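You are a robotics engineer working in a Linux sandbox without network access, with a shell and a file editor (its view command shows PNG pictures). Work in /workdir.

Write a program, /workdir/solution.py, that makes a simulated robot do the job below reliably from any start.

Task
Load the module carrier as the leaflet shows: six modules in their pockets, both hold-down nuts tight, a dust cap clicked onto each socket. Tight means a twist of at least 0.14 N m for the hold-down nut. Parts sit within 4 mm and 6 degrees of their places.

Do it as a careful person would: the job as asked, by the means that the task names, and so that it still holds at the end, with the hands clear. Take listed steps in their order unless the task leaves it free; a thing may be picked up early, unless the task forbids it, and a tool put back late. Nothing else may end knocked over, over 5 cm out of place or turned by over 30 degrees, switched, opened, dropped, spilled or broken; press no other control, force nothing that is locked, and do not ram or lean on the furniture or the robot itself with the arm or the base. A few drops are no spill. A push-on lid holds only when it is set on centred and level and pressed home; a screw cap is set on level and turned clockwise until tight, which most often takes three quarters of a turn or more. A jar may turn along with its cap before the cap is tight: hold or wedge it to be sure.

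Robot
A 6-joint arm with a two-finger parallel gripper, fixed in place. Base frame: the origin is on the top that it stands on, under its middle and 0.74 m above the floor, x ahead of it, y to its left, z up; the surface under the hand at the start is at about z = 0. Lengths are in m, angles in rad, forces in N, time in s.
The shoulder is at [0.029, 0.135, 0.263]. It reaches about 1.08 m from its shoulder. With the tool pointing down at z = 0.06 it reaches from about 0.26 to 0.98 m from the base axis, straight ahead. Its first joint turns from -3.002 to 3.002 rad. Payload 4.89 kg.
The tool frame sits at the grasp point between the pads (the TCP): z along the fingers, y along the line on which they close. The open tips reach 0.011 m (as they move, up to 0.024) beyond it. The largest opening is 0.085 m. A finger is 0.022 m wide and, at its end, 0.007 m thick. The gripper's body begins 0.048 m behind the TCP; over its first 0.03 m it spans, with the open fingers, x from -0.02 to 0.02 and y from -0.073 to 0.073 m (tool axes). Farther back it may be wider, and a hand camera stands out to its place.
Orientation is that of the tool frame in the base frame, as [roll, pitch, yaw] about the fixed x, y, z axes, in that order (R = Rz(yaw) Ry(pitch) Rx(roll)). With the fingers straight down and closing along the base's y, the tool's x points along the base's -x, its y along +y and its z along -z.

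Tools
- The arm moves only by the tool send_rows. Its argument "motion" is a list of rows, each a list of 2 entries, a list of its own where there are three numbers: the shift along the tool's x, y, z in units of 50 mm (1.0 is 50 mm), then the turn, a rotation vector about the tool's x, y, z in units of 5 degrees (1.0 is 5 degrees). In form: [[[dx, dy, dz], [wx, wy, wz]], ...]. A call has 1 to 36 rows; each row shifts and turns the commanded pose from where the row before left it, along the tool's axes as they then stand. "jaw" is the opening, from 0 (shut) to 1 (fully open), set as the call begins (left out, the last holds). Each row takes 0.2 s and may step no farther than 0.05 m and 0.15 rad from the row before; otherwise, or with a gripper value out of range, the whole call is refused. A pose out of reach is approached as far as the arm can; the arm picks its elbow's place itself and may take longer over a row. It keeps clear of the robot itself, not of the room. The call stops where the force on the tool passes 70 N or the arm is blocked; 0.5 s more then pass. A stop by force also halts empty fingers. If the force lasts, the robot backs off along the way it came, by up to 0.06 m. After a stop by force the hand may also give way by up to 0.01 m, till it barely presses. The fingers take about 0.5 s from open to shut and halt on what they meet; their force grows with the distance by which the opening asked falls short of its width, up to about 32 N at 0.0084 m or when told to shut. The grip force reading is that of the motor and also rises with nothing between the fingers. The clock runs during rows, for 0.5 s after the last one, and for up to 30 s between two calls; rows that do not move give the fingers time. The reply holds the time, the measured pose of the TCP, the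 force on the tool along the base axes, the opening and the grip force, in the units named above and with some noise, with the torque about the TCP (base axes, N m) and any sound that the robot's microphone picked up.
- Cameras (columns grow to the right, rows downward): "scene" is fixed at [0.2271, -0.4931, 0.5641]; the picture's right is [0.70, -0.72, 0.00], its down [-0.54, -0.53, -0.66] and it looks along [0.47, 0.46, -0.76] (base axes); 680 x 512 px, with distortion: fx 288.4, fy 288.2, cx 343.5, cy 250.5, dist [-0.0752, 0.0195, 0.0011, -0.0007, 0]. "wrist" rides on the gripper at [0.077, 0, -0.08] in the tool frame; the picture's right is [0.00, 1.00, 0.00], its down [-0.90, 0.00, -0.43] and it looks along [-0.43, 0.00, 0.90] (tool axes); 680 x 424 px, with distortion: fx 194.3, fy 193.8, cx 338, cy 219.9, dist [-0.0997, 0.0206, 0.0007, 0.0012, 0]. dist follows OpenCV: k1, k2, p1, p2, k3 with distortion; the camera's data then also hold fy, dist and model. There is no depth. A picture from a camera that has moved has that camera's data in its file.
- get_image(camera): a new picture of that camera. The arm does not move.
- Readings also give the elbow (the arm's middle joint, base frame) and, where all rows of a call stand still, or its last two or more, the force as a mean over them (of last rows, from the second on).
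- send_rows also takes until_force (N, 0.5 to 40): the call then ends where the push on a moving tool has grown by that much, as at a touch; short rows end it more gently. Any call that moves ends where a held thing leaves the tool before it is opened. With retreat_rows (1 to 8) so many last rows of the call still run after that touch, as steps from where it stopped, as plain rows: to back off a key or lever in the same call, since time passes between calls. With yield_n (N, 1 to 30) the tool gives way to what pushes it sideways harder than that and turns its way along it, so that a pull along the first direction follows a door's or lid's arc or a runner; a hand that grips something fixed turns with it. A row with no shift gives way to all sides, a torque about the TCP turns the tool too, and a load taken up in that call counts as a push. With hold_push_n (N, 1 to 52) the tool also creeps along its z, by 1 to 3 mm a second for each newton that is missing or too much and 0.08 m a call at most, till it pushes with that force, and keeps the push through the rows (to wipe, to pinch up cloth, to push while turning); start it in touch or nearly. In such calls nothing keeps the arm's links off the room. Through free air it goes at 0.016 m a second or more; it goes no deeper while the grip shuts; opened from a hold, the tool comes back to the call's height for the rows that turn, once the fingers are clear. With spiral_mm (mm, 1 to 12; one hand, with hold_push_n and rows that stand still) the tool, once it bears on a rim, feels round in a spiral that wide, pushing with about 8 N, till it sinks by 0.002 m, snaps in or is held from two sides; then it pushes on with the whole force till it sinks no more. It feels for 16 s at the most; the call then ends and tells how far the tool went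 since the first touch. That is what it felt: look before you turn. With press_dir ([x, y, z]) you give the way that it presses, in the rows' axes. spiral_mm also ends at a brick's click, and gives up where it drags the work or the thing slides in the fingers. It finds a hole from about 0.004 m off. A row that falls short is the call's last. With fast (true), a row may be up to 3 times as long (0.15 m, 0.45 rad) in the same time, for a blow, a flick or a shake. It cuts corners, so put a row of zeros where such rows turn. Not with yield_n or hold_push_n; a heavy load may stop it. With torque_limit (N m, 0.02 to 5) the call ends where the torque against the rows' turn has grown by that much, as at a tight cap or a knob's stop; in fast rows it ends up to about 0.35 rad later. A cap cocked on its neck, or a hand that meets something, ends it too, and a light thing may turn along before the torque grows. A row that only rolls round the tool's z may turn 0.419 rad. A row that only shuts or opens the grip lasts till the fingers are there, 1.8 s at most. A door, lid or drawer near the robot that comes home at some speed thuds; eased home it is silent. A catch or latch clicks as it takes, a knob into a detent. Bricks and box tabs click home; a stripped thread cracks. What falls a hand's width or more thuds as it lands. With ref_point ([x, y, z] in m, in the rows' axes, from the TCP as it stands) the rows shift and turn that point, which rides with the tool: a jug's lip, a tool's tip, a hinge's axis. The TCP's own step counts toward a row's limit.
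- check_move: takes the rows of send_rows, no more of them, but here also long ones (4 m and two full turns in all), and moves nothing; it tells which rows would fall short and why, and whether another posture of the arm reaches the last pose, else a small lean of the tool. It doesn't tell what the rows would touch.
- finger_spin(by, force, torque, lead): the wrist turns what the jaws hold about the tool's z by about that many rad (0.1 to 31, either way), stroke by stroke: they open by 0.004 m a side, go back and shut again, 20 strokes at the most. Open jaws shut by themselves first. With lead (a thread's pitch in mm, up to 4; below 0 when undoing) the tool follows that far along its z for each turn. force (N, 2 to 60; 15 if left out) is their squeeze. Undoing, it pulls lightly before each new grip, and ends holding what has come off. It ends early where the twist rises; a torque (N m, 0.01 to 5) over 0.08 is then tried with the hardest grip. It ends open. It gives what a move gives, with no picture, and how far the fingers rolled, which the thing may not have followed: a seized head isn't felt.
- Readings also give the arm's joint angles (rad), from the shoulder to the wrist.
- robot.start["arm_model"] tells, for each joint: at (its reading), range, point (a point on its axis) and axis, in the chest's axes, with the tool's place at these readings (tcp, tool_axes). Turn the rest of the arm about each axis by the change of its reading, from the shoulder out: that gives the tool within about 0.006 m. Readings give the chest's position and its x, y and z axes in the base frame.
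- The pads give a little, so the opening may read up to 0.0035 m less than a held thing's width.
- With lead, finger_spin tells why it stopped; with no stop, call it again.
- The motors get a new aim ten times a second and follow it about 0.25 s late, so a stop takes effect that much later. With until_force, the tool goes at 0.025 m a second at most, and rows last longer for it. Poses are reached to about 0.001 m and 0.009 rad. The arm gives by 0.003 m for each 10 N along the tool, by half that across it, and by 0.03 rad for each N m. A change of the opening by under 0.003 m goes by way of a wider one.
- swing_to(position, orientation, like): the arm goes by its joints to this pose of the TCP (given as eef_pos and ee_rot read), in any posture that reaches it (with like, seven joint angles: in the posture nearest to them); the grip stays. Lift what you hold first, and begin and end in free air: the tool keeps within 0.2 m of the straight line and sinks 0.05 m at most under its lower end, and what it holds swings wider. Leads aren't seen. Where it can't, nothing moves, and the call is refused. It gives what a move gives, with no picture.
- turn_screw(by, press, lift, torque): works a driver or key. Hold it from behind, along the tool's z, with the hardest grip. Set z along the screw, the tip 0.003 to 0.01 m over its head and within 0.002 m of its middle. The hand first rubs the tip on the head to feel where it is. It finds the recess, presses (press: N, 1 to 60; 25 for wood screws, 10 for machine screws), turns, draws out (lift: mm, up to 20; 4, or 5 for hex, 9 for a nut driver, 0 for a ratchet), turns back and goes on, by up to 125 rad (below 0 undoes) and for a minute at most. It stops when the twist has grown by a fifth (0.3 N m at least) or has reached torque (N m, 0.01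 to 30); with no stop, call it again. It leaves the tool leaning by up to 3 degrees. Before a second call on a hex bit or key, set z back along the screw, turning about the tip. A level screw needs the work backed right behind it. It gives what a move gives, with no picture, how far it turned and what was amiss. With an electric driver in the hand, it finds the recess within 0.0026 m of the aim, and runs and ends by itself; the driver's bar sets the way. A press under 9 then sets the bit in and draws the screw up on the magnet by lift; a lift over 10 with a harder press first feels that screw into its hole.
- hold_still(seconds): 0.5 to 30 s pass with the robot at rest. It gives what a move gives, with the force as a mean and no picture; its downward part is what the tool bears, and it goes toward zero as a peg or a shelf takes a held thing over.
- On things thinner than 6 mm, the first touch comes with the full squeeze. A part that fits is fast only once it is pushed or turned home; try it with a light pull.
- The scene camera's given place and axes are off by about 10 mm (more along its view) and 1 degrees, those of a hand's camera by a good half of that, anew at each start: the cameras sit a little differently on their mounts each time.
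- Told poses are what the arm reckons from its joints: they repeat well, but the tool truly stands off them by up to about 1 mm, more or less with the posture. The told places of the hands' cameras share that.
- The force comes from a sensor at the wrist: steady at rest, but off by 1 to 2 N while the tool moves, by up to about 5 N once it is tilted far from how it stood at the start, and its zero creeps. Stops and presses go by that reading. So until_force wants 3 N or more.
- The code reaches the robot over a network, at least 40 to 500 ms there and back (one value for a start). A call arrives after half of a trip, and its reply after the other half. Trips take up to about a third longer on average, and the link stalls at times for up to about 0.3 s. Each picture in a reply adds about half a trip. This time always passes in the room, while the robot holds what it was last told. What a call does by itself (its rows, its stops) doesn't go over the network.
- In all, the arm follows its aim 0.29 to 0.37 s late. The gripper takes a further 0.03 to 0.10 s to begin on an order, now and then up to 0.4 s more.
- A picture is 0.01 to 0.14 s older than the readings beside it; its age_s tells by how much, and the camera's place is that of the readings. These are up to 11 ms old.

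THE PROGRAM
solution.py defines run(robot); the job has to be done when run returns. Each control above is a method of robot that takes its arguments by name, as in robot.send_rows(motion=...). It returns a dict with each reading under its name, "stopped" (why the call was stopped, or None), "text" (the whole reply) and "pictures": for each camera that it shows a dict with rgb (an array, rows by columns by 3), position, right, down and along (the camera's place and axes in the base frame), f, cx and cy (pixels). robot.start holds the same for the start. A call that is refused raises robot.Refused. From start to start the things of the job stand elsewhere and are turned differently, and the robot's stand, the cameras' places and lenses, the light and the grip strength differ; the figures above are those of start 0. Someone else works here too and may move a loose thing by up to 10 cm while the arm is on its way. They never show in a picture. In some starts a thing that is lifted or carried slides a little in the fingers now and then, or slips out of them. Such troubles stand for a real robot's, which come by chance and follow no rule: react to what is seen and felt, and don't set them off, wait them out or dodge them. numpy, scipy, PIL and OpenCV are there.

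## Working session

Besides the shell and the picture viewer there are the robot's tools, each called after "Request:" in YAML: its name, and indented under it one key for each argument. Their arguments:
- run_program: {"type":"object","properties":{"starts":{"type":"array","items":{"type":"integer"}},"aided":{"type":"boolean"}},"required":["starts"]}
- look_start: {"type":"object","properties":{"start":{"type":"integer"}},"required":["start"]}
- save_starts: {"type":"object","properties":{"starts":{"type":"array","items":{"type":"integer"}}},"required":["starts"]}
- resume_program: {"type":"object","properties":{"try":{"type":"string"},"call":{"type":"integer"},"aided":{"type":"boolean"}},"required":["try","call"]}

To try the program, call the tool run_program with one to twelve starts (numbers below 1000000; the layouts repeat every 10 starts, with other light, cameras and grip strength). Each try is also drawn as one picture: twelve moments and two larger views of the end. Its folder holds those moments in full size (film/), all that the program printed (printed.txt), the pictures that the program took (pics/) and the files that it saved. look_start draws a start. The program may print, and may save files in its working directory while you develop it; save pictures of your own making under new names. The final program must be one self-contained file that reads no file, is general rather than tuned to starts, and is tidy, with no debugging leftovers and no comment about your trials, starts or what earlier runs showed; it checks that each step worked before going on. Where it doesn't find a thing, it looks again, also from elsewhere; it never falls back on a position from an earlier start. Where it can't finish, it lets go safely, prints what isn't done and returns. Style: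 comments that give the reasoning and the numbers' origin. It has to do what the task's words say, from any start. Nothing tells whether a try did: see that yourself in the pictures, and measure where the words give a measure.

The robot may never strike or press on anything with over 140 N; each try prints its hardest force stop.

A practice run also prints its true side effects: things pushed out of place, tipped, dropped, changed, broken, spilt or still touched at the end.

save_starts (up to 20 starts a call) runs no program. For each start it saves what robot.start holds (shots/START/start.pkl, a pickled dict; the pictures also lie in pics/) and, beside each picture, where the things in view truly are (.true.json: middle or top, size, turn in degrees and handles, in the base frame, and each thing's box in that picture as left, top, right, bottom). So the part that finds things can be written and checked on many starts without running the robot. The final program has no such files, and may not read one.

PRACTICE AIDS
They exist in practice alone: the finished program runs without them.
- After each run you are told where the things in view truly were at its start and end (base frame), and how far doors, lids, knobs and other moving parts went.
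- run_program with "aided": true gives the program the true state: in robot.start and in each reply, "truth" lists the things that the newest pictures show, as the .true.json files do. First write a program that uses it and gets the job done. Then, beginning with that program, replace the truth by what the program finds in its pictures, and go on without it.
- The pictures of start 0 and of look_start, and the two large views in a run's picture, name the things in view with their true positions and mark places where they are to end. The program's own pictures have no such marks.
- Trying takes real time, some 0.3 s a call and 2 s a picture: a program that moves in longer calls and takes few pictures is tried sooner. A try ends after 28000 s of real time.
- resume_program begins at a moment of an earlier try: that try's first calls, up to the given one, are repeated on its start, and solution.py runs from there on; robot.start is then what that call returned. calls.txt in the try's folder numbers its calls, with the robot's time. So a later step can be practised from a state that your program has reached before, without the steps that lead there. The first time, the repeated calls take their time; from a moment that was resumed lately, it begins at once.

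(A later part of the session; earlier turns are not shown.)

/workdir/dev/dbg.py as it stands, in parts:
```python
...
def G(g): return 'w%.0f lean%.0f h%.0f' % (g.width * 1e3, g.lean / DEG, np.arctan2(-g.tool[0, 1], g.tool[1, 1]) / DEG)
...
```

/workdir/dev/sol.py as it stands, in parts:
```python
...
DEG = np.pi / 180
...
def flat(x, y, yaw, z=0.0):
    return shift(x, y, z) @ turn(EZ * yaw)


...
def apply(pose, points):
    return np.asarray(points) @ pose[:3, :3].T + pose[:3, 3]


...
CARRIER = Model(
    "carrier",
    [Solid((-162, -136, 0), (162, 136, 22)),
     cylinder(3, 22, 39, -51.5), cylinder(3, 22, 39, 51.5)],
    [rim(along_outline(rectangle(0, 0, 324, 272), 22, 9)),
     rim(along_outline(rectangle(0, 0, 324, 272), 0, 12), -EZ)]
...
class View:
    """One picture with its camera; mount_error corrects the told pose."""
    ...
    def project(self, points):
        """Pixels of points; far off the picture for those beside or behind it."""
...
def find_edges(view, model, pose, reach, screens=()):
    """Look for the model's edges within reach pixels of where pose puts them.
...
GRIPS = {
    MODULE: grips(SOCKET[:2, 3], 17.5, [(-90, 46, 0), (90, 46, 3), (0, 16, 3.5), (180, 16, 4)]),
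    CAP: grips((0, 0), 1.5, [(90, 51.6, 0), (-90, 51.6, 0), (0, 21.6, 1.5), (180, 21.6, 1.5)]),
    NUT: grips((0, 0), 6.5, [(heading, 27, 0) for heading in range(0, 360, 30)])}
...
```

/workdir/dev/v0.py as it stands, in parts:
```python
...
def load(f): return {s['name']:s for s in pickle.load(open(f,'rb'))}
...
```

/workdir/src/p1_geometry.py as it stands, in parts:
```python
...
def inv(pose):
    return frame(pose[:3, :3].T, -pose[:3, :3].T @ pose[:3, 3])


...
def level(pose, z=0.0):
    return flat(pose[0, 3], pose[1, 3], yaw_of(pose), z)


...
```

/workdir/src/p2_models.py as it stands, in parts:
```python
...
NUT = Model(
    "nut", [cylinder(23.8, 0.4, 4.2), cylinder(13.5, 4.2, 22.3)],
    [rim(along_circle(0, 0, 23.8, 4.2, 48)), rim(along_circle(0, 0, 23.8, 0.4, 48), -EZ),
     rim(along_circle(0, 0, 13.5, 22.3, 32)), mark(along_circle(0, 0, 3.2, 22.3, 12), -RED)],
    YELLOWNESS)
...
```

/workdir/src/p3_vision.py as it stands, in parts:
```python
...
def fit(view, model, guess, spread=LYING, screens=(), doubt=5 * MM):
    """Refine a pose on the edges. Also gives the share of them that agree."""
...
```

```bash
cd /workdir; cat runs/008_start0/log.txt | cut -c1-260
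```

```text
  5    6 p3 find_carrier (0.5561 -0.0335 0.0000 y134.9 t0.0) 0.96 
  7   12 p4 find_leaflet (0.7344 0.1697 0.0000 y-45.0 t0.0) views 4 [4.3s]
  7   12 p4 stand_leaflet (0.7344 0.1697 0.0000 y-45.0 t0.0) 
 15   31 p8 calibrate [-6.4 -2.7 -2.3 -6.2  6.8  3. ] (0.5533 -0.0351 0.0000 y134.9 t0.0) err [ 0.3 -0.1  0. ] yaw -0.1 truetilt 0 
 15   31 p8 stand_leaflet (0.7344 0.1647 0.0000 y-45.0 t0.0) 
 15   31 p8 notice cmm [2.2s]
 15   31 p8 notice ccccmmmmnn [2.6s]
 15   31 p8 notice ccccmmmmnn [1.9s]
 15   31 p8 notice ccccmmmmnn [2.3s]
 18   51 p10 notice ccccccmmmmmnn [1.8s]
 20   60 p11 notice ccccccmmmmmmnn [2.3s]
 20   60 p11 survey m(0.442 0.191) m(0.248 0.115) m(0.352 -0.176) m(0.977 -0.170) c(0.777 -0.291) c(0.878 -0.235) c(0.911 -0.308) m(0.420 0.360) m(0.725 -0.212) n(0.592 -0.300) n(0.712 -0.349) c(0.486 -0.358) c(0.443 -0.239) c(0.863 -0.393) [8.2s]
 20   60 p11 plan module (0.4423 0.1906 0.0000 y-56.0 t0.0) w46 lean0 h90  err [ 0.3 -0.4  0. ] yaw -1.0 truetilt 0 
 22   68 p12 notice ccccccmmmmmmnn 
 22   68 p12 plan module (0.4422 0.1909 0.0000 y-55.9 t0.0) w46 lean0 h90  err [ 0.2 -0.1  0. ] yaw -0.9 truetilt 0 
 27   77 p13 take held-nominal [-0.2 -0.8  0.8 -0.3 -0.4  0.1] 0.84 op 0.0459 
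 29   79 p14 check_hold seen-held [ 0.  -0.2  0.3 -0.7  0.  -0.1] 0.89 held-nominal [-0.2 -0.8  0.8 -0.3 -0.4  0.1] err [-0.1  0.9 -0.1] yaw -0.4 truetilt 0 
 29   79 p14 track_carrier (0.5523 -0.0353 0.0000 y-45.2 t0.0) 0.96 
 31   81 p15 check_hold seen-held [-0.  -0.3  0.2 -0.9 -0.  -0. ] 0.85 held-nominal [-0.2 -0.8  0.8 -0.3 -0.4  0.1] err [ 0.4  0.5 -0.4] yaw 0.0 truetilt 0 
 31   81 p15 track_carrier (0.5522 -0.0350 0.0000 y-45.2 t0.0) 0.89 
 33   84 p15    stop stopped in row 6: the force on the tool changed by as much a  [-0.7, 0.3, 0.8]
 33   84 p15 lower short -0.4 
 36   87 p16 confirm module 1 True [-0.2 -0.6  0.3 -2.5  0.1 -0.3] 0.82 err [ 0.   0.1 -0. ] yaw -0.2 truetilt 0 
 36   87 p16 fill ======== module 1 
 36   87 p16 plan module (0.7246 -0.2118 0.0000 y138.0 t0.0) w46 lean0 h90  err [-1.4 -0.8 -0. ] yaw -0.0 truetilt 0 
 38   94 p17 notice ccccccmmmmmnn 
 38   94 p17 plan module (0.7261 -0.2117 0.0000 y138.0 t0.0) w46 lean0 h90  err [ 0.1 -0.7  0. ] yaw 0.0 truetilt 0 
 43  103 p18 take held-nominal [-0.   0.1  0.5 -0.4  0.1  0.5] 0.85 op 0.0459 
 45  109 p19 check_hold seen-held [ 0.  0.  0.  0. -0. -0.] 0.82 held-nominal [-0.1 -0.2  0.4 -1.5  0.2  0.4] err [0.1 0.4 0.3] yaw -0.1 truetilt 0 
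 45  109 p19 track_carrier (0.5526 -0.0347 0.0000 y-45.0 t0.0) 0.91 
 47  111 p20 check_hold seen-held [-0.  -0.   0.1 -0.1  0.   0.1] 0.86 held-nominal [-0.1 -0.2  0.4 -1.5  0.2  0.4] err [0.1 0.1 0.1] yaw -0.1 truetilt 1 
 47  111 p20 track_carrier (0.5525 -0.0350 0.0000 y-45.1 t0.0) 0.72 
 49  115 p20    stop stopped in row 6: the force on the tool changed by as much a  [-0.4, 0.3, 1.0]
 49  115 p20 lower short -0.8 
 52  118 p21 confirm module 2 True [ 0.9  0.   0.3 -2.5 -0.9 -0.2] 0.72 err [-1.2  0.3 -0. ] yaw -0.1 truetilt 0 
 52  118 p21 fill ======== module 2 [1.6s]
 52  118 p21 plan module (0.9765 -0.1697 0.0000 y-2.7 t0.0) w46 lean0 h90  err [0.5 0.3 0. ] yaw -0.7 truetilt 0 
 54  124 p22 notice ccccccmmmmnn 
 54  124 p22 plan module (0.9761 -0.1706 0.0000 y-2.5 t0.0) w46 lean0 h90  err [ 0.1 -0.6  0. ] yaw -0.5 truetilt 0 
 59  132 p23 take held-nominal [-0.2  0.4 -0.6  0.  -0.1  0.3] 0.84 op 0.0459 
 61  136 p24 check_hold seen-held [-0.  -0.1 -0.  -0.9  0.1 -0.2] 0.80 held-nominal [-0.2  0.4 -0.6  0.  -0.1  0.3] err [-0.2  1.  -0.5] yaw -0.2 truetilt 0 
 61  136 p24 track_carrier (0.5531 -0.0338 0.0000 y-44.9 t0.0) 0.81 
 63  138 p25 check_hold seen-held [-0.  -0.1 -0.  -0.9  0.  -0.2] 0.83 held-nominal [-0.2  0.4 -0.6  0.  -0.1  0.3] err [0.3 0.4 0.2] yaw -0.7 truetilt 0 
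 63  138 p25 track_carrier (0.5530 -0.0342 0.0000 y-45.0 t0.0) 0.68 
 65  141 p25    stop stopped in row 6: the force on the tool changed by as much a  [-0.3, -0.4, 1.6]
 65  141 p25 lower short -0.1 
 68  144 p26 confirm module 3 True [ 0.4 -0.4  0.2 -3.   0.4 -0.1] 0.84 err [-0.9  0.2 -0. ] yaw 0.0 truetilt 0 
 68  144 p26 fill ======== module 3 
 68  144 p26 plan module (0.3518 -0.1757 0.0000 y136.3 t0.0) w46 lean0 h90  err [-2.2  1.3  0. ] yaw -1.7 truetilt 0 
 70  151 p27 notice ccccccmmmnn 
 70  151 p27 plan module (0.3551 -0.1778 0.0000 y137.2 t0.0) w46 lean0 h90  err [ 1.1 -0.8  0. ] yaw -0.8 truetilt 0 
 75  160 p28 take held-nominal [-0.2 -0.2 -0.6 -0.1 -0.   0.2] 0.86 op 0.0459 
 77  162 p29 check_hold seen-held [-0.  -0.2  0.3 -0.1  0.2 -0. ] 0.86 held-nominal [-0.2 -0.2 -0.6 -0.1 -0.   0.2] err [ 0.7 -1.  -0. ] yaw -0.9 truetilt 0 
 77  162 p29 track_carrier (0.5542 -0.0354 0.0000 y-45.2 t0.0) 0.83 
 79  164 p30 check_hold seen-held [-0.  -0.2  0.3 -0.3  0.2  0.1] 0.93 held-nominal [-0.2 -0.2 -0.6 -0.1 -0.   0.2] err [ 0.6 -0.9 -0.2] yaw -0.4 truetilt 0 
 79  164 p30 track_carrier (0.5542 -0.0356 0.0000 y-45.1 t0.0) 0.79 
 81  168 p30    stop stopped in row 6: the force on the tool changed by as much a  [-0.5, -0.2, 0.7]
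 81  168 p30 lower short -0.1 
 84  171 p31 confirm module 4 True [ 0.2 -1.1  0.5 -2.3 -0.3 -0.1] 0.79 err [ 0.5 -0.7 -0. ] yaw -0.1 truetilt 0 
 84  171 p31 fill ======== module 4 
 84  171 p31 plan module (0.4174 0.3594 0.0000 y40.3 t0.0) w46 lean0 h90  err [0.4 0.4 0. ] yaw -0.7 truetilt 0 
 87  180 p32 notice ccccccmmnn 
 87  180 p32 plan module (0.4167 0.3589 0.0000 y40.2 t0.0) w46 lean0 h90  err [-0.3 -0.1  0. ] yaw -0.8 truetilt 0 
 92  189 p33 take held-nominal [-0.4 -0.2 -0.8  0.1  0.1  0.1] 0.85 op 0.0459 
 95  198 p34 check_hold seen-held [-0.  -0.   0.3 -0.1  0.  -0.1] 0.87 held-nominal [-0.4 -0.2 -0.8  0.1  0.1  0.1] err [ 0.7 -0.3 -0.1] yaw -0.1 truetilt 0 
 95  198 p34 track_carrier (0.5541 -0.0358 0.0000 y-45.1 t0.0) 0.86 
 97  200 p35 check_hold seen-held [-0.   0.   0.3  0.1  0.1 -0.1] 0.90 held-nominal [-0.4 -0.2 -0.8  0.1  0.1  0.1] err [ 0.6 -0.9  0.3] yaw -0.1 truetilt 0 
 97  200 p35 track_carrier (0.5542 -0.0363 0.0000 y-45.1 t0.0) 0.64 
 99  204 p35    stop stopped in row 6: the force on the tool changed by as much a  [-0.1, 0.3, -0.1]
 99  204 p35 lower short 0.2 
102  207 p36 confirm module 5 True [-0.9 -0.9  0.7 -2.7  0.7 -0.1] 0.79 err [-0.1 -0.6 -0. ] yaw -0.1 truetilt 0 
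102  207 p36 fill ======== module 5 
102  207 p36 plan module (0.2484 0.1155 0.0000 y140.8 t0.0) w46 lean-30 h90  err [0.4 1.5 0. ] yaw -0.2 truetilt 0 
104  211 p37 notice ccccccmnn 
104  211 p37 plan module (0.2487 0.1141 0.0000 y140.9 t0.0) w46 lean-30 h90  err [0.7 0.1 0. ] yaw -0.1 truetilt 0 
109  220 p38 take held-nominal [-0.4  0.1 -0.2 -0.1  0.2  0.5] 0.55 op 0.0459 
111  223 p39 check_hold seen-held [ 0.  -0.  -0.1 -0.  -0.1 -0. ] 0.61 held-nominal [-0.4  0.1 -0.2 -0.1  0.2  0.5] err [ 1.  -1.  -0.8] yaw 0.1 truetilt 0 
111  223 p39 track_carrier (0.5540 -0.0374 0.0000 y-44.9 t0.0) 0.83 
113  225 p40 check_hold seen-held [ 0.1  0.3 -0.4  0.2 -0.2 -0.2] 0.69 held-nominal [-0.4  0.1 -0.2 -0.1  0.2  0.5] err [ 1.2 -0.4  0.3] yaw 0.1 truetilt 0 
113  225 p40 track_carrier (0.5549 -0.0391 0.0000 y-45.3 t0.0) 0.69 
115  228 p40    stop stopped in row 3: the force on the tool changed by as much a  [-2.2, 0.3, -0.7]
115  228 p40 lower short 16.6 
118  231 p41 check_hold seen-held [ 0.1 -0.2  0.4 -0.6 -0.2 -0.3] 0.58 held-nominal [-0.4  0.1 -0.2 -0.1  0.2  0.5] err [ 0.1 -0.7 -0.9] yaw -0.3 truetilt 1 
118  231 p41 track_carrier (0.5540 -0.0375 0.0000 y-45.0 t0.0) 0.84 
120  234 p42 check_hold seen-held [ 0.  -0.   0.2 -0.5 -0.1 -0.2] 0.68 held-nominal [-0.4  0.1 -0.2 -0.1  0.2  0.5] err [ 0.1 -0.4 -1. ] yaw -0.3 truetilt 1 
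120  234 p42 track_carrier (0.5530 -0.0362 0.0000 y-45.0 t0.0) 0.77 
122  238 p42    stop stopped in row 6: the force on the tool changed by as much a  [-1.2, 0.8, 1.2]
122  238 p42 lower short -0.2 
125  241 p43 confirm module 6 True [ 0.3 -0.4 -0.9 -0.5 -0.6 -0.2] 0.66 err [-0.2 -0.7 -0. ] yaw 0.0 truetilt 0 
125  241 p43 fill ======== module 6 [3.7s]
125  241 p43 plan nut (0.5923 -0.3002 0.0000 y0.0 t0.0) w27 lean0 h-90  err [-0.7  0.8  0.3] yaw -0.0 truetilt 0 
127  245 p44 notice ccccccnn 
127  245 p44 plan nut (0.5938 -0.3007 0.0000 y0.0 t0.0) w27 lean0 h-90  err [0.8 0.3 0.3] yaw -0.0 truetilt 0 
132  253 p45 take held-nominal [0.5 0.2 0.4 0.1 0.  0.1] 0.87 op 0.0264 
134  261 p46 check_hold seen-held [ 0. -0.  0.  0. -0. -0.] 0.68 held-nominal [  0.3   0.4   3.4 -13.6  -0.3   0.1] err [ 2.9 -1.8  2.5] yaw -0.0 truetilt 0 
134  261 p46 track_carrier (0.5531 -0.0356 0.0000 y-45.1 t0.0) 0.88 
136  263 p47 check_hold seen-held [ 0. -0.  0. -0.  0. -0.] 0.71 held-nominal [ 0.5  0.6  0.7  0.2 -0.2  0.1] err [ 0.6 -0.6  0.7] yaw -0.0 truetilt 14 
136  263 p47 track_carrier (0.5529 -0.0357 0.0000 y-45.0 t0.0) 0.87 
138  266 p48 check_hold seen-held [ 0. -0.  0.  0. -0.  0.] 0.78 held-nominal [  0.4   0.5   3.8 -14.3  -0.4   0.1] err [ 2.4 -2.   3.4] yaw 0.0 truetilt 0 
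138  266 p48 track_carrier (0.5530 -0.0358 0.0000 y-45.0 t0.0) 0.85 
140  268 p49 check_hold seen-held [ 0. -0.  0. -0. -0. -0.] 0.75 held-nominal [ 0.5  0.7  0.7  0.  -0.2  0.1] err [-0.2 -0.7  0.3] yaw 0.0 truetilt 14 
140  268 p49 track_carrier (0.5530 -0.0355 0.0000 y-45.0 t0.0) 0.87 
142  270 p50 check_hold seen-held [ 0. -0.  0. -0. -0.  0.] 0.72 held-nominal [  0.6  -1.2   1.  -25.9  -0.3   0. ] err [ 2.7 -2.4  0.1] yaw 0.0 truetilt 1 
142  270 p50 track_carrier (0.5530 -0.0358 0.0000 y-45.0 t0.0) 0.86 
143  273 p50 !! fill the nut does not hang still
143  273 p50 end
```

```bash
cd /workdir/dev; ls ../runs/008_start0/pics | head -8; cat ../runs/008_start0/pics/$(ls ../runs/008_start0/pics | grep json | tail -1); cat > rp.py <<'E'
import os; os.environ['OMP_NUM_THREADS']='1'
from sol import *
import glob,json
from v0 import grid as G, crop
np.set_printoptions(precision=2,suppress=True,linewidth=200)
def pics(run): 
    d=glob.glob(f'../runs/{run:03d}_*')[0]
    return sorted(f for f in glob.glob(d+'/pics/*.png') if not os.path.basename(f).startswith('000'))
def view(run,k,opening=0.085,m=np.zeros(6)):
    f=pics(run)[k-1]; j=json.load(open(f[:-4]+'.json')); j['rgb']=cv2.imread(f)[...,::-1]
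    v=View(j,opening if 'wrist' in f else None,np.array(m)*1e-3); v.raw=j['rgb']; return v
def draw(v,items,f=2,screens=(),im=None):
    if im is None: im=cv2.resize(np.clip(v.rgb*1.2,0,255).astype(np.uint8),None,fx=f,fy=f,interpolation=cv2.INTER_CUBIC)
    for model,pose in items:
        use,found,normal,w=find_edges(v,model,pose,2,screens)
        px=v.project(apply(pose,model.point[use]))
        for p,q,n,ww in zip(px,found,normal,w):
            ok=ww>0 and abs((q-p)@n)<0.8
            cv2.circle(im,tuple(np.round(((p+.5)*f-.5)*16).astype(int)),20,(0,0,255) if ok else (255,0,255),-1,cv2.LINE_AA,4)
    return im
def O(o): return str(np.r_[o[:3] * 1e3, o[3:] / DEG])
E
python3 - <<'E'
from rp import *
m=[-6.4,-2.7,-2.3,-6.2,6.8,3.]
C=flat(0.5533,-0.0351,-45.1*DEG)
ims=[]
for k,op in ((40,.046),(35,.046),(46,.0264),(47,.0264)):
    v=view(8,k,op,m); ims.append(draw(v,[(CARRIER,C)],1.5))
G(ims,2,'../pics/a.png')
E
```

```text
000_scene.json
000_scene.png
000_wrist.json
000_wrist.png
002_scene.json
002_scene.png
003_wrist.json
003_wrist.png
{"position": [0.5702, -0.0531, 0.1545], "right": [-0.7065, -0.7077, -0.007], "down": [-0.6415, 0.6363, 0.4284], "along": [-0.2988, 0.3071, -0.9036], "f": 194.3, "cx": 338.0, "cy": 219.9, "fy": 193.8, "dist": [-0.0997, 0.0206, 0.0007, 0.0012, 0], "model": "radial", "age_s": 0.039}
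```

View /workdir/pics/a.png

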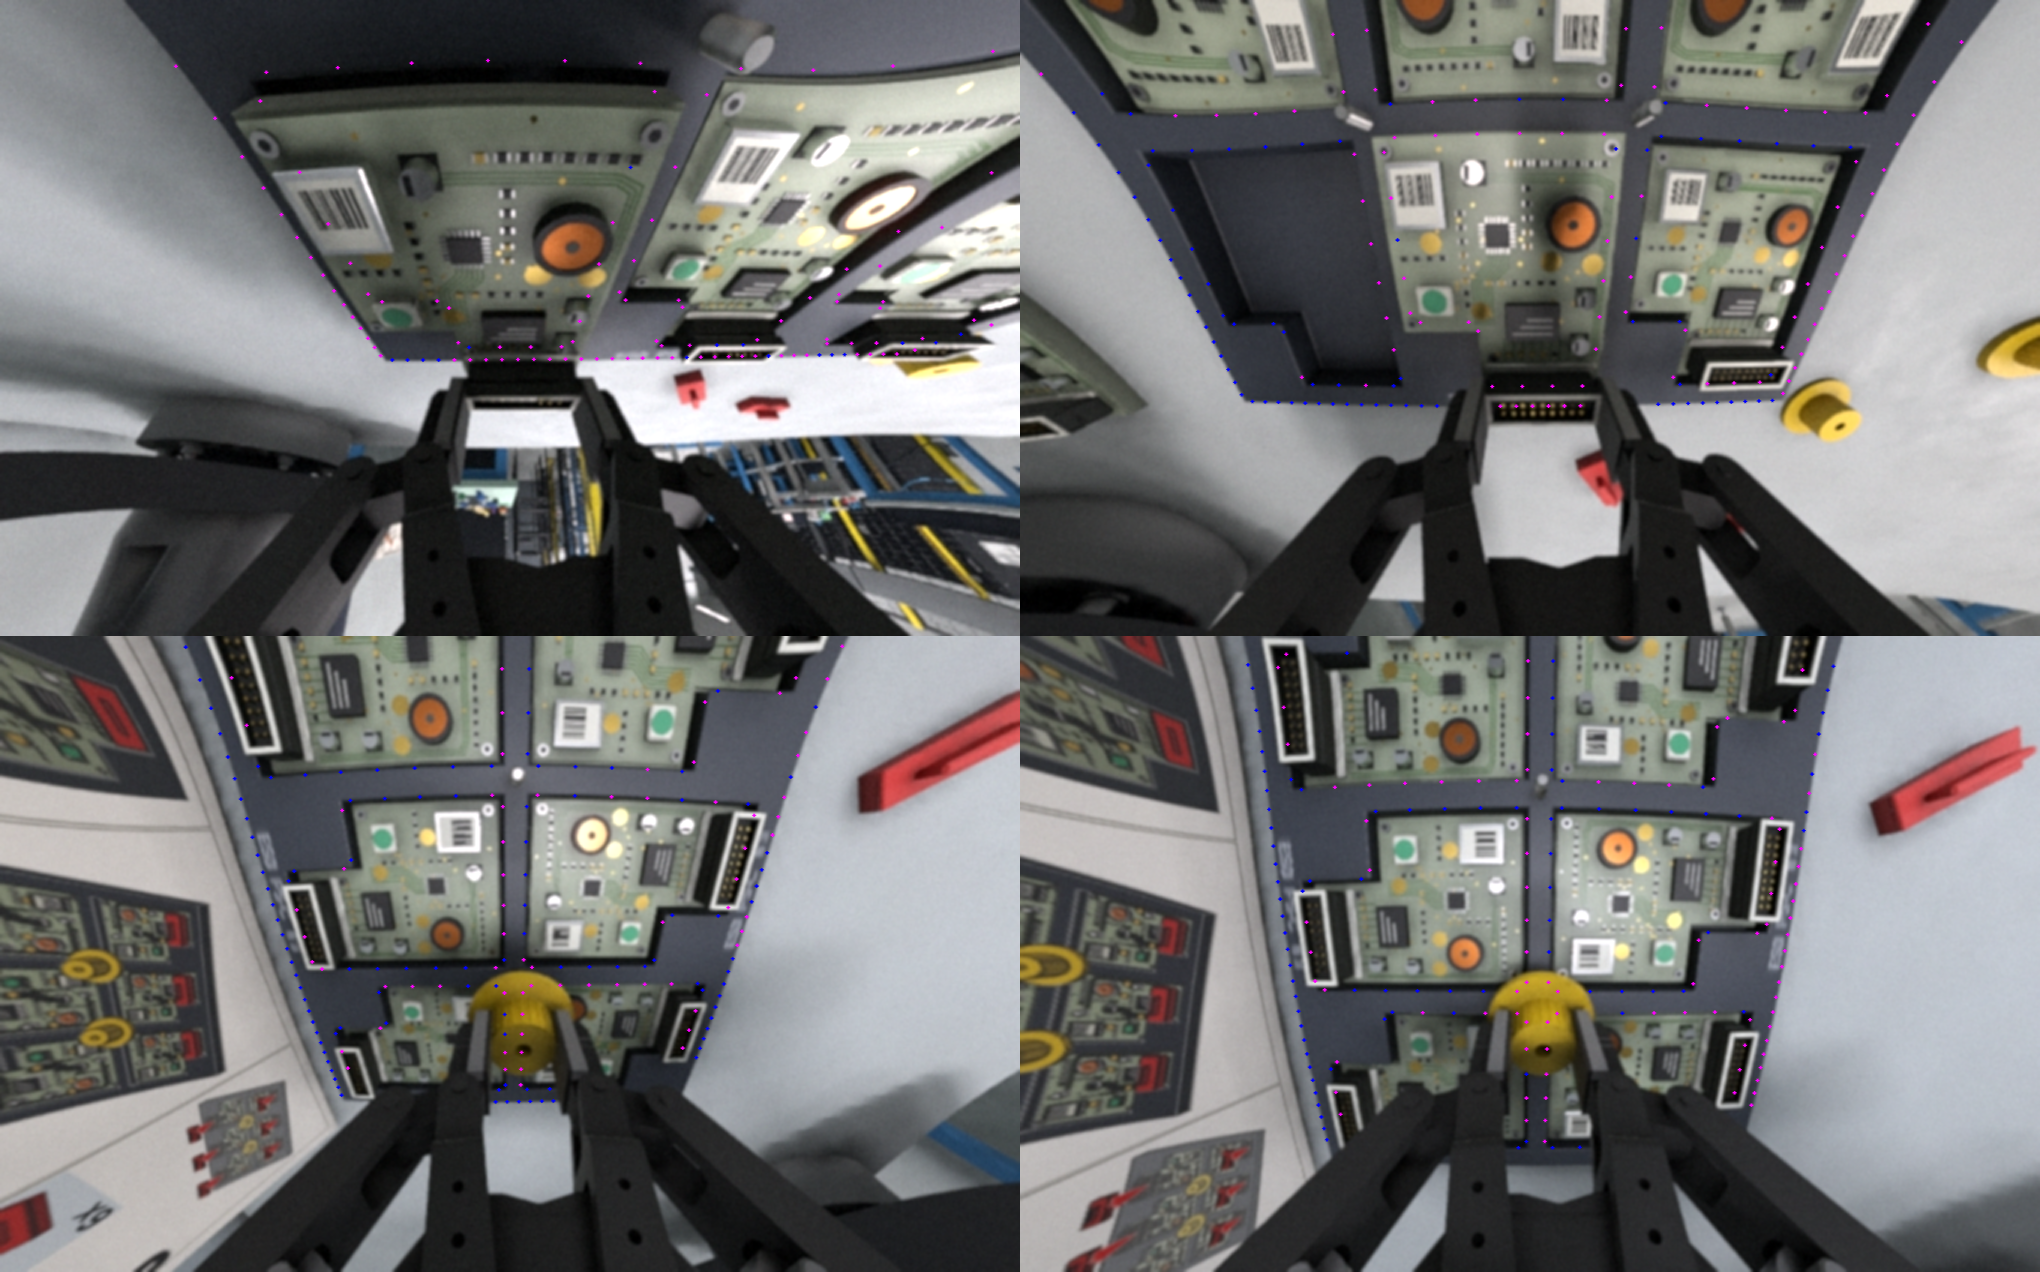

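```bash
cd /workdir/dev; python3 - <<'E'
from rp import *
m=[-6.4,-2.7,-2.3,-6.2,6.8,3.]
g=[g for g in GRIPS[NUT] if g.lean==0][0]
held=inv(g.tool)
ims=[]
v=view(8,45,.0264,m); p,s=fit(v,NUT,level(v.tool@held)); held=inv(v.tool)@p; print(s,p[:3,3])
for k in (45,46,47):
    v=view(8,k,.0264,m)
    ims.append(draw(v,[(NUT,v.tool@held)],6)[200*6:310*6,290*6:400*6])
for k in (44,):
    v=view(8,k,.039,m); c=v.project(p[:3,3]).astype(int)
    ims.append(draw(v,[(NUT,p)],6)[(c[1]-55)*6:(c[1]+55)*6,(c[0]-55)*6:(c[0]+55)*6])
G(ims,2,'../pics/a.png')
E
```

```text
0.835820895522388 [ 0.59 -0.3  -0.  ]
```

View /workdir/pics/a.png

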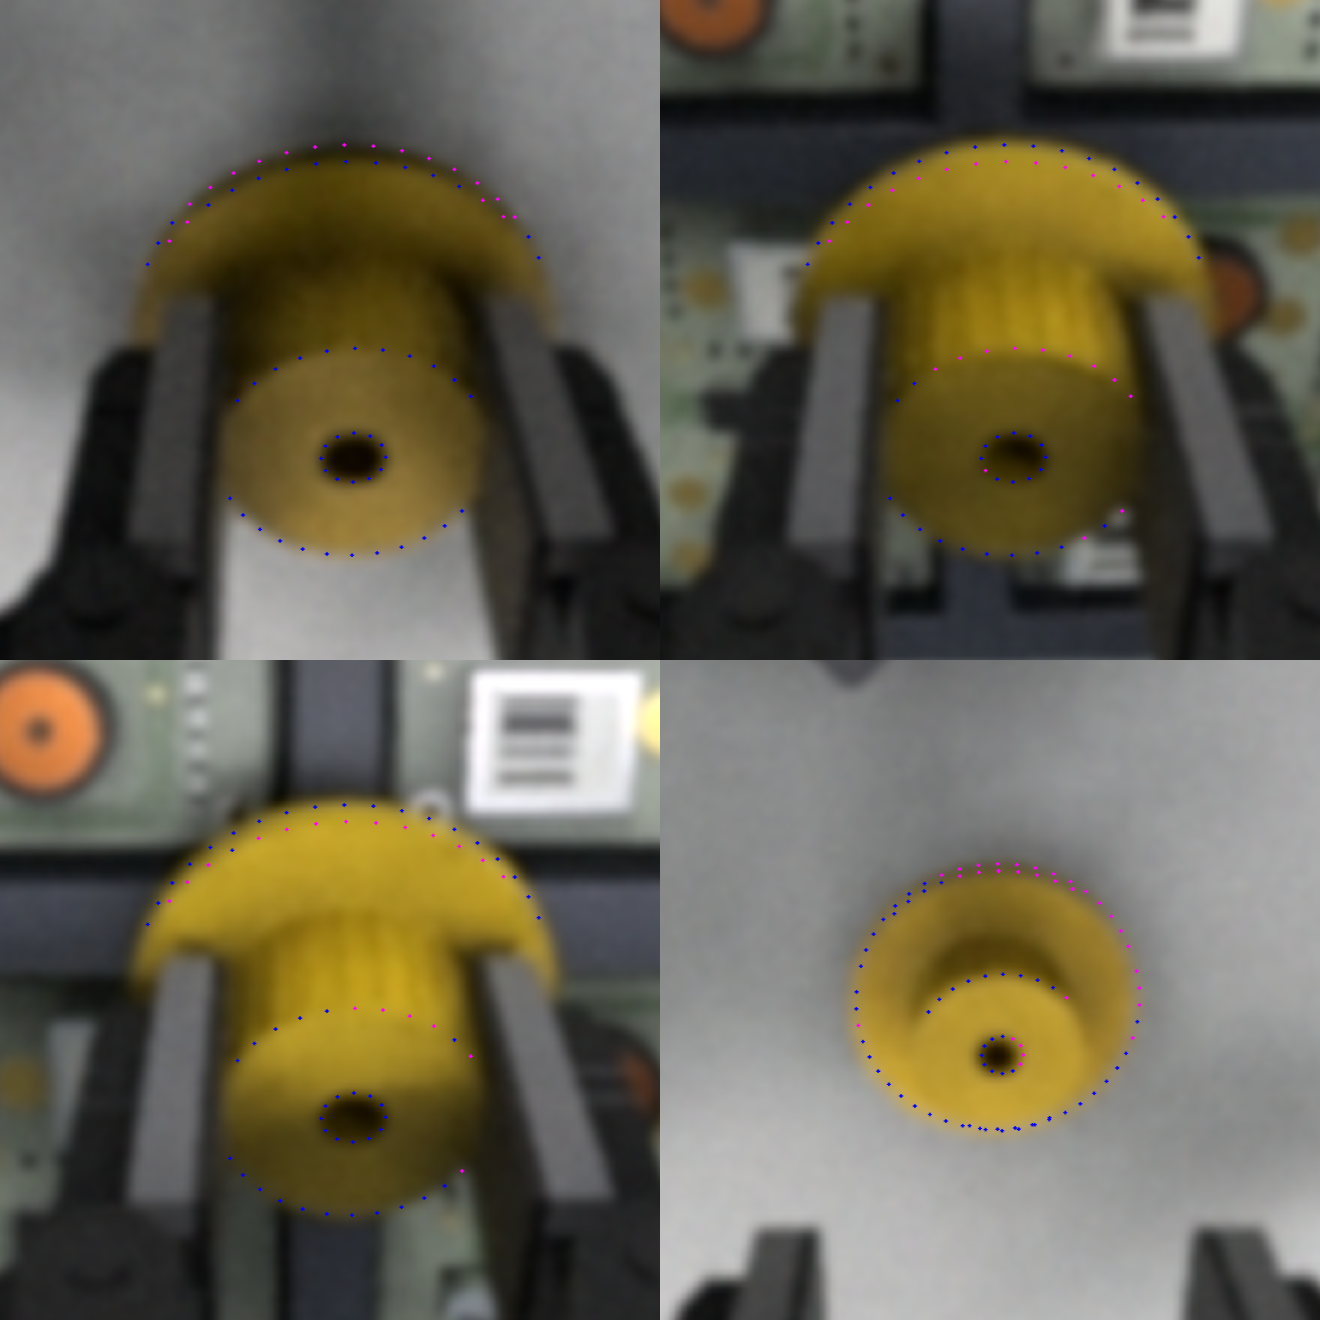

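```bash
cd /workdir && ls && wc -l src/*.py dev/*.py && cat dev/mk.sh && cat src/p1_geometry.py src/p2_models.py
```

```text
dev
pics
runs
shots
solution.py
src
start0
   147 src/p1_geometry.py
   190 src/p2_models.py
   284 src/p3_vision.py
   236 src/p4_arm.py
    44 src/p5_grips.py
   254 src/p6_scene.py
   277 src/p7_job.py
    70 dev/dbg.py
    31 dev/e1.py
    39 dev/e2.py
    45 dev/e3.py
    16 dev/e4.py
    39 dev/e5.py
    25 dev/e6.py
   126 dev/fit0.py
    19 dev/fit1.py
    21 dev/rp.py
  1432 dev/sol.py
    33 dev/t1.py
    17 dev/t2.py
    21 dev/t3.py
    14 dev/t4.py
    24 dev/t5.py
    22 dev/t6.py
    26 dev/t7.py
    24 dev/t8.py
    38 dev/t9.py
    36 dev/v0.py
    52 dev/xlib.py
  3602 total
#!/bin/bash
# mk.sh [dbg [extra]]
cd /workdir/src; cat p[0-9]*.py > /workdir/dev/sol.py; cp /workdir/dev/sol.py /workdir/solution.py
if [ -n "$1" ]; then cat /workdir/dev/dbg.py >> /workdir/solution.py; fi
if [ -n "$2" ]; then cat /workdir/dev/$2 >> /workdir/solution.py; fi
python3 -m pyflakes /workdir/dev/sol.py 2>/dev/null; python3 -c "import ast;ast.parse(open('/workdir/solution.py').read())"
"""Load the module carrier: six modules, two hold-down nuts, six dust caps.

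The hand camera is first calibrated on the carrier. Each part is then found
in a survey, measured close up by fitting its edges, gripped, measured again
in the fingers next to its place, put in by touch, and checked. Parts that
lie too near or too far for an upright hand are first brought within reach.

Lengths are in m and angles in rad; a pose is a 4 x 4 matrix. Sizes of parts
are written in mm and were measured by multi-view fits in hand pictures.
"""
import functools
import itertools

import cv2
import numpy as np
from scipy.optimize import least_squares
from scipy.spatial.transform import Rotation

MM = 1e-3
DEG = np.pi / 180
EX, EY, EZ = np.eye(3)


class Trouble(Exception):
    """A step did not work; the caller looks again and retries or gives up."""


# ---------------------------------------------------------------- geometry

def frame(rot=np.eye(3), pos=(0, 0, 0)):
    pose = np.eye(4)
    pose[:3, :3], pose[:3, 3] = rot, pos
    return pose


def shift(x, y, z):
    return frame(pos=(x, y, z))


def turn(rotvec):
    return frame(Rotation.from_rotvec(rotvec).as_matrix())


def flat(x, y, yaw, z=0.0):
    return shift(x, y, z) @ turn(EZ * yaw)


def inv(pose):
    return frame(pose[:3, :3].T, -pose[:3, :3].T @ pose[:3, 3])


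def apply(pose, points):
    return np.asarray(points) @ pose[:3, :3].T + pose[:3, 3]


def nudge(six):
    """The pose of a shift (first three) and a rotation vector (last three)."""
    return shift(*six[:3]) @ turn(six[3:])


def offset(a, b):
    """Shift and rotation vector that lead from pose a to b, in a's axes."""
    step = inv(a) @ b
    return np.r_[step[:3, 3], Rotation.from_matrix(step[:3, :3]).as_rotvec()]


def unit(v):
    return v / np.maximum(np.linalg.norm(v, axis=-1, keepdims=True), 1e-12)


def wrap(angle):
    return (angle + np.pi) % (2 * np.pi) - np.pi


def yaw_of(pose):
    return np.arctan2(pose[1, 0] - pose[0, 1], pose[0, 0] + pose[1, 1])


def tilt_of(pose):
    return np.arccos(np.clip(pose[2, 2], -1, 1))


def level(pose, z=0.0):
    return flat(pose[0, 3], pose[1, 3], yaw_of(pose), z)


def apart(a, b):
    """Distance of two poses as seen from above."""
    return np.linalg.norm(a[:2, 3] - b[:2, 3])


class Solid:
    """A box from corner lo to hi (mm), or the upright cylinder inside it."""

    def __init__(self, lo, hi, round_=False, pose=np.eye(4)):
        self.lo, self.hi = np.minimum(lo, hi), np.maximum(lo, hi)
        self.round, self.pose = round_, pose
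        self.middle, self.half = (self.lo + self.hi) * MM / 2, (self.hi - self.lo) * MM / 2

    def at(self, pose, grow=0):
        return Solid(self.lo - grow, self.hi + grow, self.round, pose @ self.pose)

    def local(self, points):
        return (points - self.pose[:3, 3]) @ self.pose[:3, :3] - self.middle

    def distance(self, points):
        """Distance of points from the surface, below zero inside."""
        p = self.local(points)
        d = np.abs(p) - self.half
        if self.round:
            rim = np.hypot(p[..., 0], p[..., 1]) - self.half[0]
            d = np.stack([rim, d[..., 2]], -1)
        return np.linalg.norm(np.maximum(d, 0), axis=-1) + np.minimum(d.max(-1), 0)

    def crossed(self, eye, points, grow=0.0, upto=1.0):
        """Which sight lines pass through it within upto times their length."""
        start = self.local(eye)
        way = self.local(points) - start
        way = np.where(np.abs(way) < 1e-9, 1e-9, way)
        half = self.half + grow
        a, b = (-half - start) / way, (half - start) / way
        enter, leave = np.minimum(a, b).max(-1), np.maximum(a, b).min(-1)
        if self.round:
            square = (way[..., :2] ** 2).sum(-1)
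            nearest = -(way[..., :2] * start[..., :2]).sum(-1) / square
            miss = (start[..., :2] ** 2).sum(-1) - half[0] ** 2
            chord = np.sqrt(np.maximum(nearest ** 2 - miss / square, 0))
            enter = np.maximum(enter, nearest - chord)
            leave = np.minimum(leave, nearest + chord)
        return (enter < leave) & (enter < upto) & (leave > 0)


def cylinder(radius, z0, z1, x=0, y=0):
    return Solid((x - radius, y - radius, z0), (x + radius, y + radius, z1), True)


def placed(solids, pose, grow=0):
    return [solid.at(pose, grow) for solid in solids]


def hidden(solids, eye, points, grow=0.0, upto=1.0):
    out = np.zeros(np.broadcast(eye, points).shape[:-1], bool)
    for solid in solids:
        out |= solid.crossed(eye, points, grow, upto)
    return out


# ------------------------------------------------------------------ models

# Mixes of red, green and blue in which the different edges stand out.
GREY = np.array([1, 1, 1]) / 3
RED = np.array([1.0, 0, 0])
REDNESS = np.array([1, -0.5, -0.5])
YELLOWNESS = np.array([0.5, 0.5, -1])
GREENNESS = np.array([-1.0, 1, 0])


def rectangle(x, y, width, height):
    w, h = width / 2, height / 2
    return [(x - w, y - h), (x + w, y - h), (x + w, y + h), (x - w, y + h)]


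def along_outline(corners, z, pitch):
    """Points along an anticlockwise outline and their outward normals."""
    points, normals = [], []
    for a, b in zip(np.array(corners, float), np.roll(corners, -1, 0)):
        length = np.linalg.norm(b - a)
        trim = min(0.1 * length + 1, 5)  # blur rounds the corners
        count = max(2, round(length / pitch))
        for s in np.linspace(trim, length - trim, count):
            points.append([*(a + (b - a) * s / length), z])
            normals.append([b[1] - a[1], a[0] - b[0], 0])
    return np.array(points) * MM, unit(np.array(normals))


def along_circle(x, y, radius, z, count):
    angle = np.arange(count) * 2 * np.pi / count
    normals = np.c_[np.cos(angle), np.sin(angle), 0 * angle]
    return (normals * radius + (x, y, z)) * MM, normals


def mark(ring, mix, wall=0):
    """An edge on a level face, with more of mix inside the ring than outside.

    With wall = 1 it counts only where the wall under it faces the camera,
    with -1 only where that wall is turned away.
    """
    points, out = ring
    n = len(points)
    return dict(point=points, face=np.tile(EZ, (n, 1)), side=out,
                mix=np.tile(mix, (n, 1)), wall=np.full(n, wall), mark=np.ones(n, bool))


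def rim(ring, face=EZ):
    """An edge of the body, between the given face and the ring's wall."""
    edges = mark(ring, GREY)
    return dict(edges, face=np.tile(face, (len(ring[0]), 1)), mark=~edges["mark"])


def box_rims(lo, hi, pitch):
    corners = [(lo[0], lo[1]), (hi[0], lo[1]), (hi[0], hi[1]), (lo[0], hi[1])]
    rims = [rim(along_outline(corners, hi[2], pitch)),
            rim(along_outline(corners, lo[2], pitch), -EZ)]
    heights = np.linspace(lo[2], hi[2], 5)[1:-1]
    for (x, y), (face, side) in zip(corners, [(-EX, -EY), (EX, -EY), (EX, EY), (-EX, EY)]):
        points = np.array([(x, y, z) for z in heights]) * MM
        rims.append(rim((points, np.tile(side, (3, 1))), face))
    return rims


class Model:
    """A thing's solids and edge samples; colour sets it off from the table."""

    def __init__(self, name, solids, edges, colour):
        self.name, self.solids, self.colour = name, solids, colour
        for key in edges[0]:
            setattr(self, key, np.concatenate([group[key] for group in edges]))
        self.hull = self.point[~self.mark]
        self.radius = np.hypot(self.hull[:, 0], self.hull[:, 1]).max()


def pattern(step, half_width, half_height, patches, hue=2, pose=np.eye(4)):
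    """Rough looks for searching: grid points (m), their colours, and the mixes
    that are compared: shade and two hues, weighted by hue.

    Each patch is (x, y, width, height, z, rgb); later ones cover earlier ones.
    """
    points, colours = [], []
    for x in np.arange(-half_width, half_width + 1, step):
        for y in np.arange(-half_height, half_height + 1, step):
            over = [p for p in patches if abs(x - p[0]) <= p[2] / 2 and abs(y - p[1]) <= p[3] / 2]
            if over:
                points.append((x, y, over[-1][4]))
                colours.append(np.ones(3) * over[-1][5])
    mixes = np.array([GREY, hue * GREENNESS, hue * YELLOWNESS], np.float32).T
    return apply(pose, np.array(points) * MM), np.array(colours), mixes


# The carrier is the same after a half turn. Its pockets leave a module 2.3 mm
# of play all round; the sockets point outward, as the leaflet shows.
CARRIER_TOP, POCKET_FLOOR, STUD_TOP = 22 * MM, 6 * MM, 39 * MM
POCKETS = [turn(EZ * half) @ shift(x * MM, 64 * MM, POCKET_FLOOR)
           for half in (0, np.pi) for x in (-103, 0, 103)]
STUDS = [shift(x * MM, 0, CARRIER_TOP) for x in (-51.5, 51.5)]
POCKET_OUTLINE = [(-45.3, -58.3), (45.3, -58.3), (45.3, 20.3),
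                  (13.2, 20.3), (13.2, 58.3), (-45.3, 58.3)]
CARRIER = Model(
    "carrier",
    [Solid((-162, -136, 0), (162, 136, 22)),
     cylinder(3, 22, 39, -51.5), cylinder(3, 22, 39, 51.5)],
    [rim(along_outline(rectangle(0, 0, 324, 272), 22, 9)),
     rim(along_outline(rectangle(0, 0, 324, 272), 0, 12), -EZ)]
    + [mark(along_outline(apply(pocket, np.c_[POCKET_OUTLINE, np.zeros(6)] * MM)[:, :2] / MM,
                          22, 16), -GREY) for pocket in POCKETS],
    -GREY)
CARRIER_LOOKS = pattern(25, 175, 150, [(0, 0, 360, 310, 10, 1.0), (0, 0, 324, 272, 22, 0.35)])

# A module: an L-shaped board with a coil, a green dot, two chips, a label and
# the tall socket with its pale rim. The components reach up to 16 mm.
SOCKET = shift(-16 * MM, 43.4 * MM, 30 * MM)  # the middle of the socket's top
BOARD_OUTLINE = [(-42.7, -55.7), (42.7, -55.7), (42.7, 17.5),
                 (10.3, 17.5), (10.3, 55.7), (-42.7, 55.7)]
MODULE = Model(
    "module",
    [Solid((-42.7, -55.7, 0), (42.7, 17.5, 11)), Solid((-42.7, 17, 0), (10.3, 55.7, 11)),
     Solid((-39, 35.4, 11), (7, 51.4, 30))],
    [rim(along_outline(BOARD_OUTLINE, 11, 8)), rim(along_outline(BOARD_OUTLINE, 0, 16), -EZ),
     mark(along_circle(-25.8, -26.4, 7.3, 15.6, 18), RED),
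     mark(along_circle(25.9, 1.6, 4.7, 16.3, 14), GREENNESS),
     mark(along_outline(rectangle(-12, 11.5, 22.2, 16.2), 14.5, 4), -GREY, -1),
     mark(along_outline(rectangle(-16, 43.4, 41.6, 11.7), 30.2, 3), -GREY),
     mark(along_outline(rectangle(-16, 43.4, 46.3, 16.3), 30.2, 3), GREY, 1)],
    YELLOWNESS)
BOARD_GREEN = (0.81, 0.85, 0.73)
MODULE_LOOKS = pattern(4, 48, 60, [
    (30, 42, 40, 40, 13, 0.93), (0, -19, 86, 74, 13, BOARD_GREEN),
    (-16, 30, 54, 26, 13, BOARD_GREEN), (-26, -26, 18, 18, 13, (0.45, 0.38, 0.3)),
    (-26, -26, 11, 11, 13, (0.62, 0.4, 0.25)), (26, 2, 10, 10, 13, (0.72, 0.95, 0.79)),
    (-12, 11.5, 22, 16, 13, 0.42), (0.5, -22, 8, 8, 13, 0.42), (28, -36, 16, 20, 13, 0.92),
    (-16, 43, 46, 16, 24, 0.32)], hue=5.5)  # glints change its shades, but hardly its hues

# A cap: a box with a rib on top. Clicked home, it overlaps the socket by 8 mm.
CAP_BODY, CAP_RIB = ((-25.8, -10.8, 0.4), (25.8, 10.8, 11)), ((-14, -2.6, 11), (14, 2.6, 20.8))
CAP_SEAT = SOCKET @ shift(0, 0, -8 * MM)
CAP = Model("cap", [Solid(*CAP_BODY), Solid(*CAP_RIB)],
            box_rims(*CAP_BODY, 2.5) + [rim(along_outline(rectangle(0, 0, 28, 5.2), 20.8, 4))],
            REDNESS)

# A nut: a wide flange and a knurled hub with an M6 hole (1 mm pitch).
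NUT_START = 7 * MM  # it drops onto its stud to this far above where it is tight
NUT = Model(
    "nut", [cylinder(23.8, 0.4, 4.2), cylinder(13.5, 4.2, 22.3)],
    [rim(along_circle(0, 0, 23.8, 4.2, 48)), rim(along_circle(0, 0, 23.8, 0.4, 48), -EZ),
     rim(along_circle(0, 0, 13.5, 22.3, 32)), mark(along_circle(0, 0, 3.2, 22.3, 12), -RED)],
    YELLOWNESS)

# The leaflet: an A3 sheet that leans back by 27 degrees on a prop; its frame
# is in the middle of its lower edge. The patches are its title and drawings.
SHEET = turn(EX * 63 * DEG)
LEAFLET_SOLIDS = [Solid((-210, 0, -6), (210, 297, 0), pose=SHEET),
                  Solid((-210, 55, 0), (210, 195, 110)), Solid((-210, 110, 0), (210, 170, 210))]
LEAFLET_LOOKS = pattern(14, 203, 140, [
    (x, y - 148, w, h, 0, shade) for x, y, w, h, shade in [
        (0, 148, 420, 297, 1.0), (-69, 283, 242, 18, 0.6), (-148, 191, 76, 50, 0.25),
        (-48, 190, 76, 50, 0.55), (52, 188, 76, 50, 0.5), (151, 186, 76, 50, 0.6),
        (-152, 53, 76, 50, 0.6), (-27, 72, 112, 74, 0.3), (125, 63, 122, 104, 0.3)]],
    pose=SHEET @ shift(0, 148 * MM, 0))
WALL = Solid((-2000, 210, 0), (2000, 700, 1500))  # the room ends behind the leaflet's prop

# The robot's own stand: plate, the column under it, the arm's foot on it, and
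# the pole at its corner.
POLE = cylinder(28, 100, 1200, -85, -175)
STAND = [Solid((-120, -220, 70), (150, 132, 100)), cylinder(100, 0, 70, 15, 0),
         cylinder(74, 100, 200, 60, 0), cylinder(45, 100, 120, -85, -175), POLE]

# The hand camera's nominal pose in the tool frame, as the task tells it.
MOUNT = frame(np.array([(0, 1, 0), (-0.9026, 0, -0.4305), (-0.4305, 0, 0.9026)]).T,
              (0.0769, 0, -0.0801))


def tip_reach(opening):
    """How far the tips stand beyond the TCP: they swing on 57 mm links,
    from 11 mm when fully open to 24 mm when shut."""
    return np.sqrt(0.057 ** 2 - (opening / 2 - 0.0062) ** 2) - 0.0327


def hand_solids(opening):
    """Pads, finger backs, links and palm in the tool frame: what hides things."""
    w, tip = opening / 2 / MM, tip_reach(opening) / MM
    solids = [Solid((-30, -75, -140), (22, 75, -48))]
    for s in (1, -1):
        solids += [Solid((-11, s * w, tip - 38), (11, s * (w + 7.5), tip - 1)),
                   Solid((-8, s * (w + 7), tip - 38), (8, s * (w + 15), tip - 7)),
                   Solid((-20, s * (w + 2), -50), (17, s * (w + 35), tip - 39))]
    return solids
```

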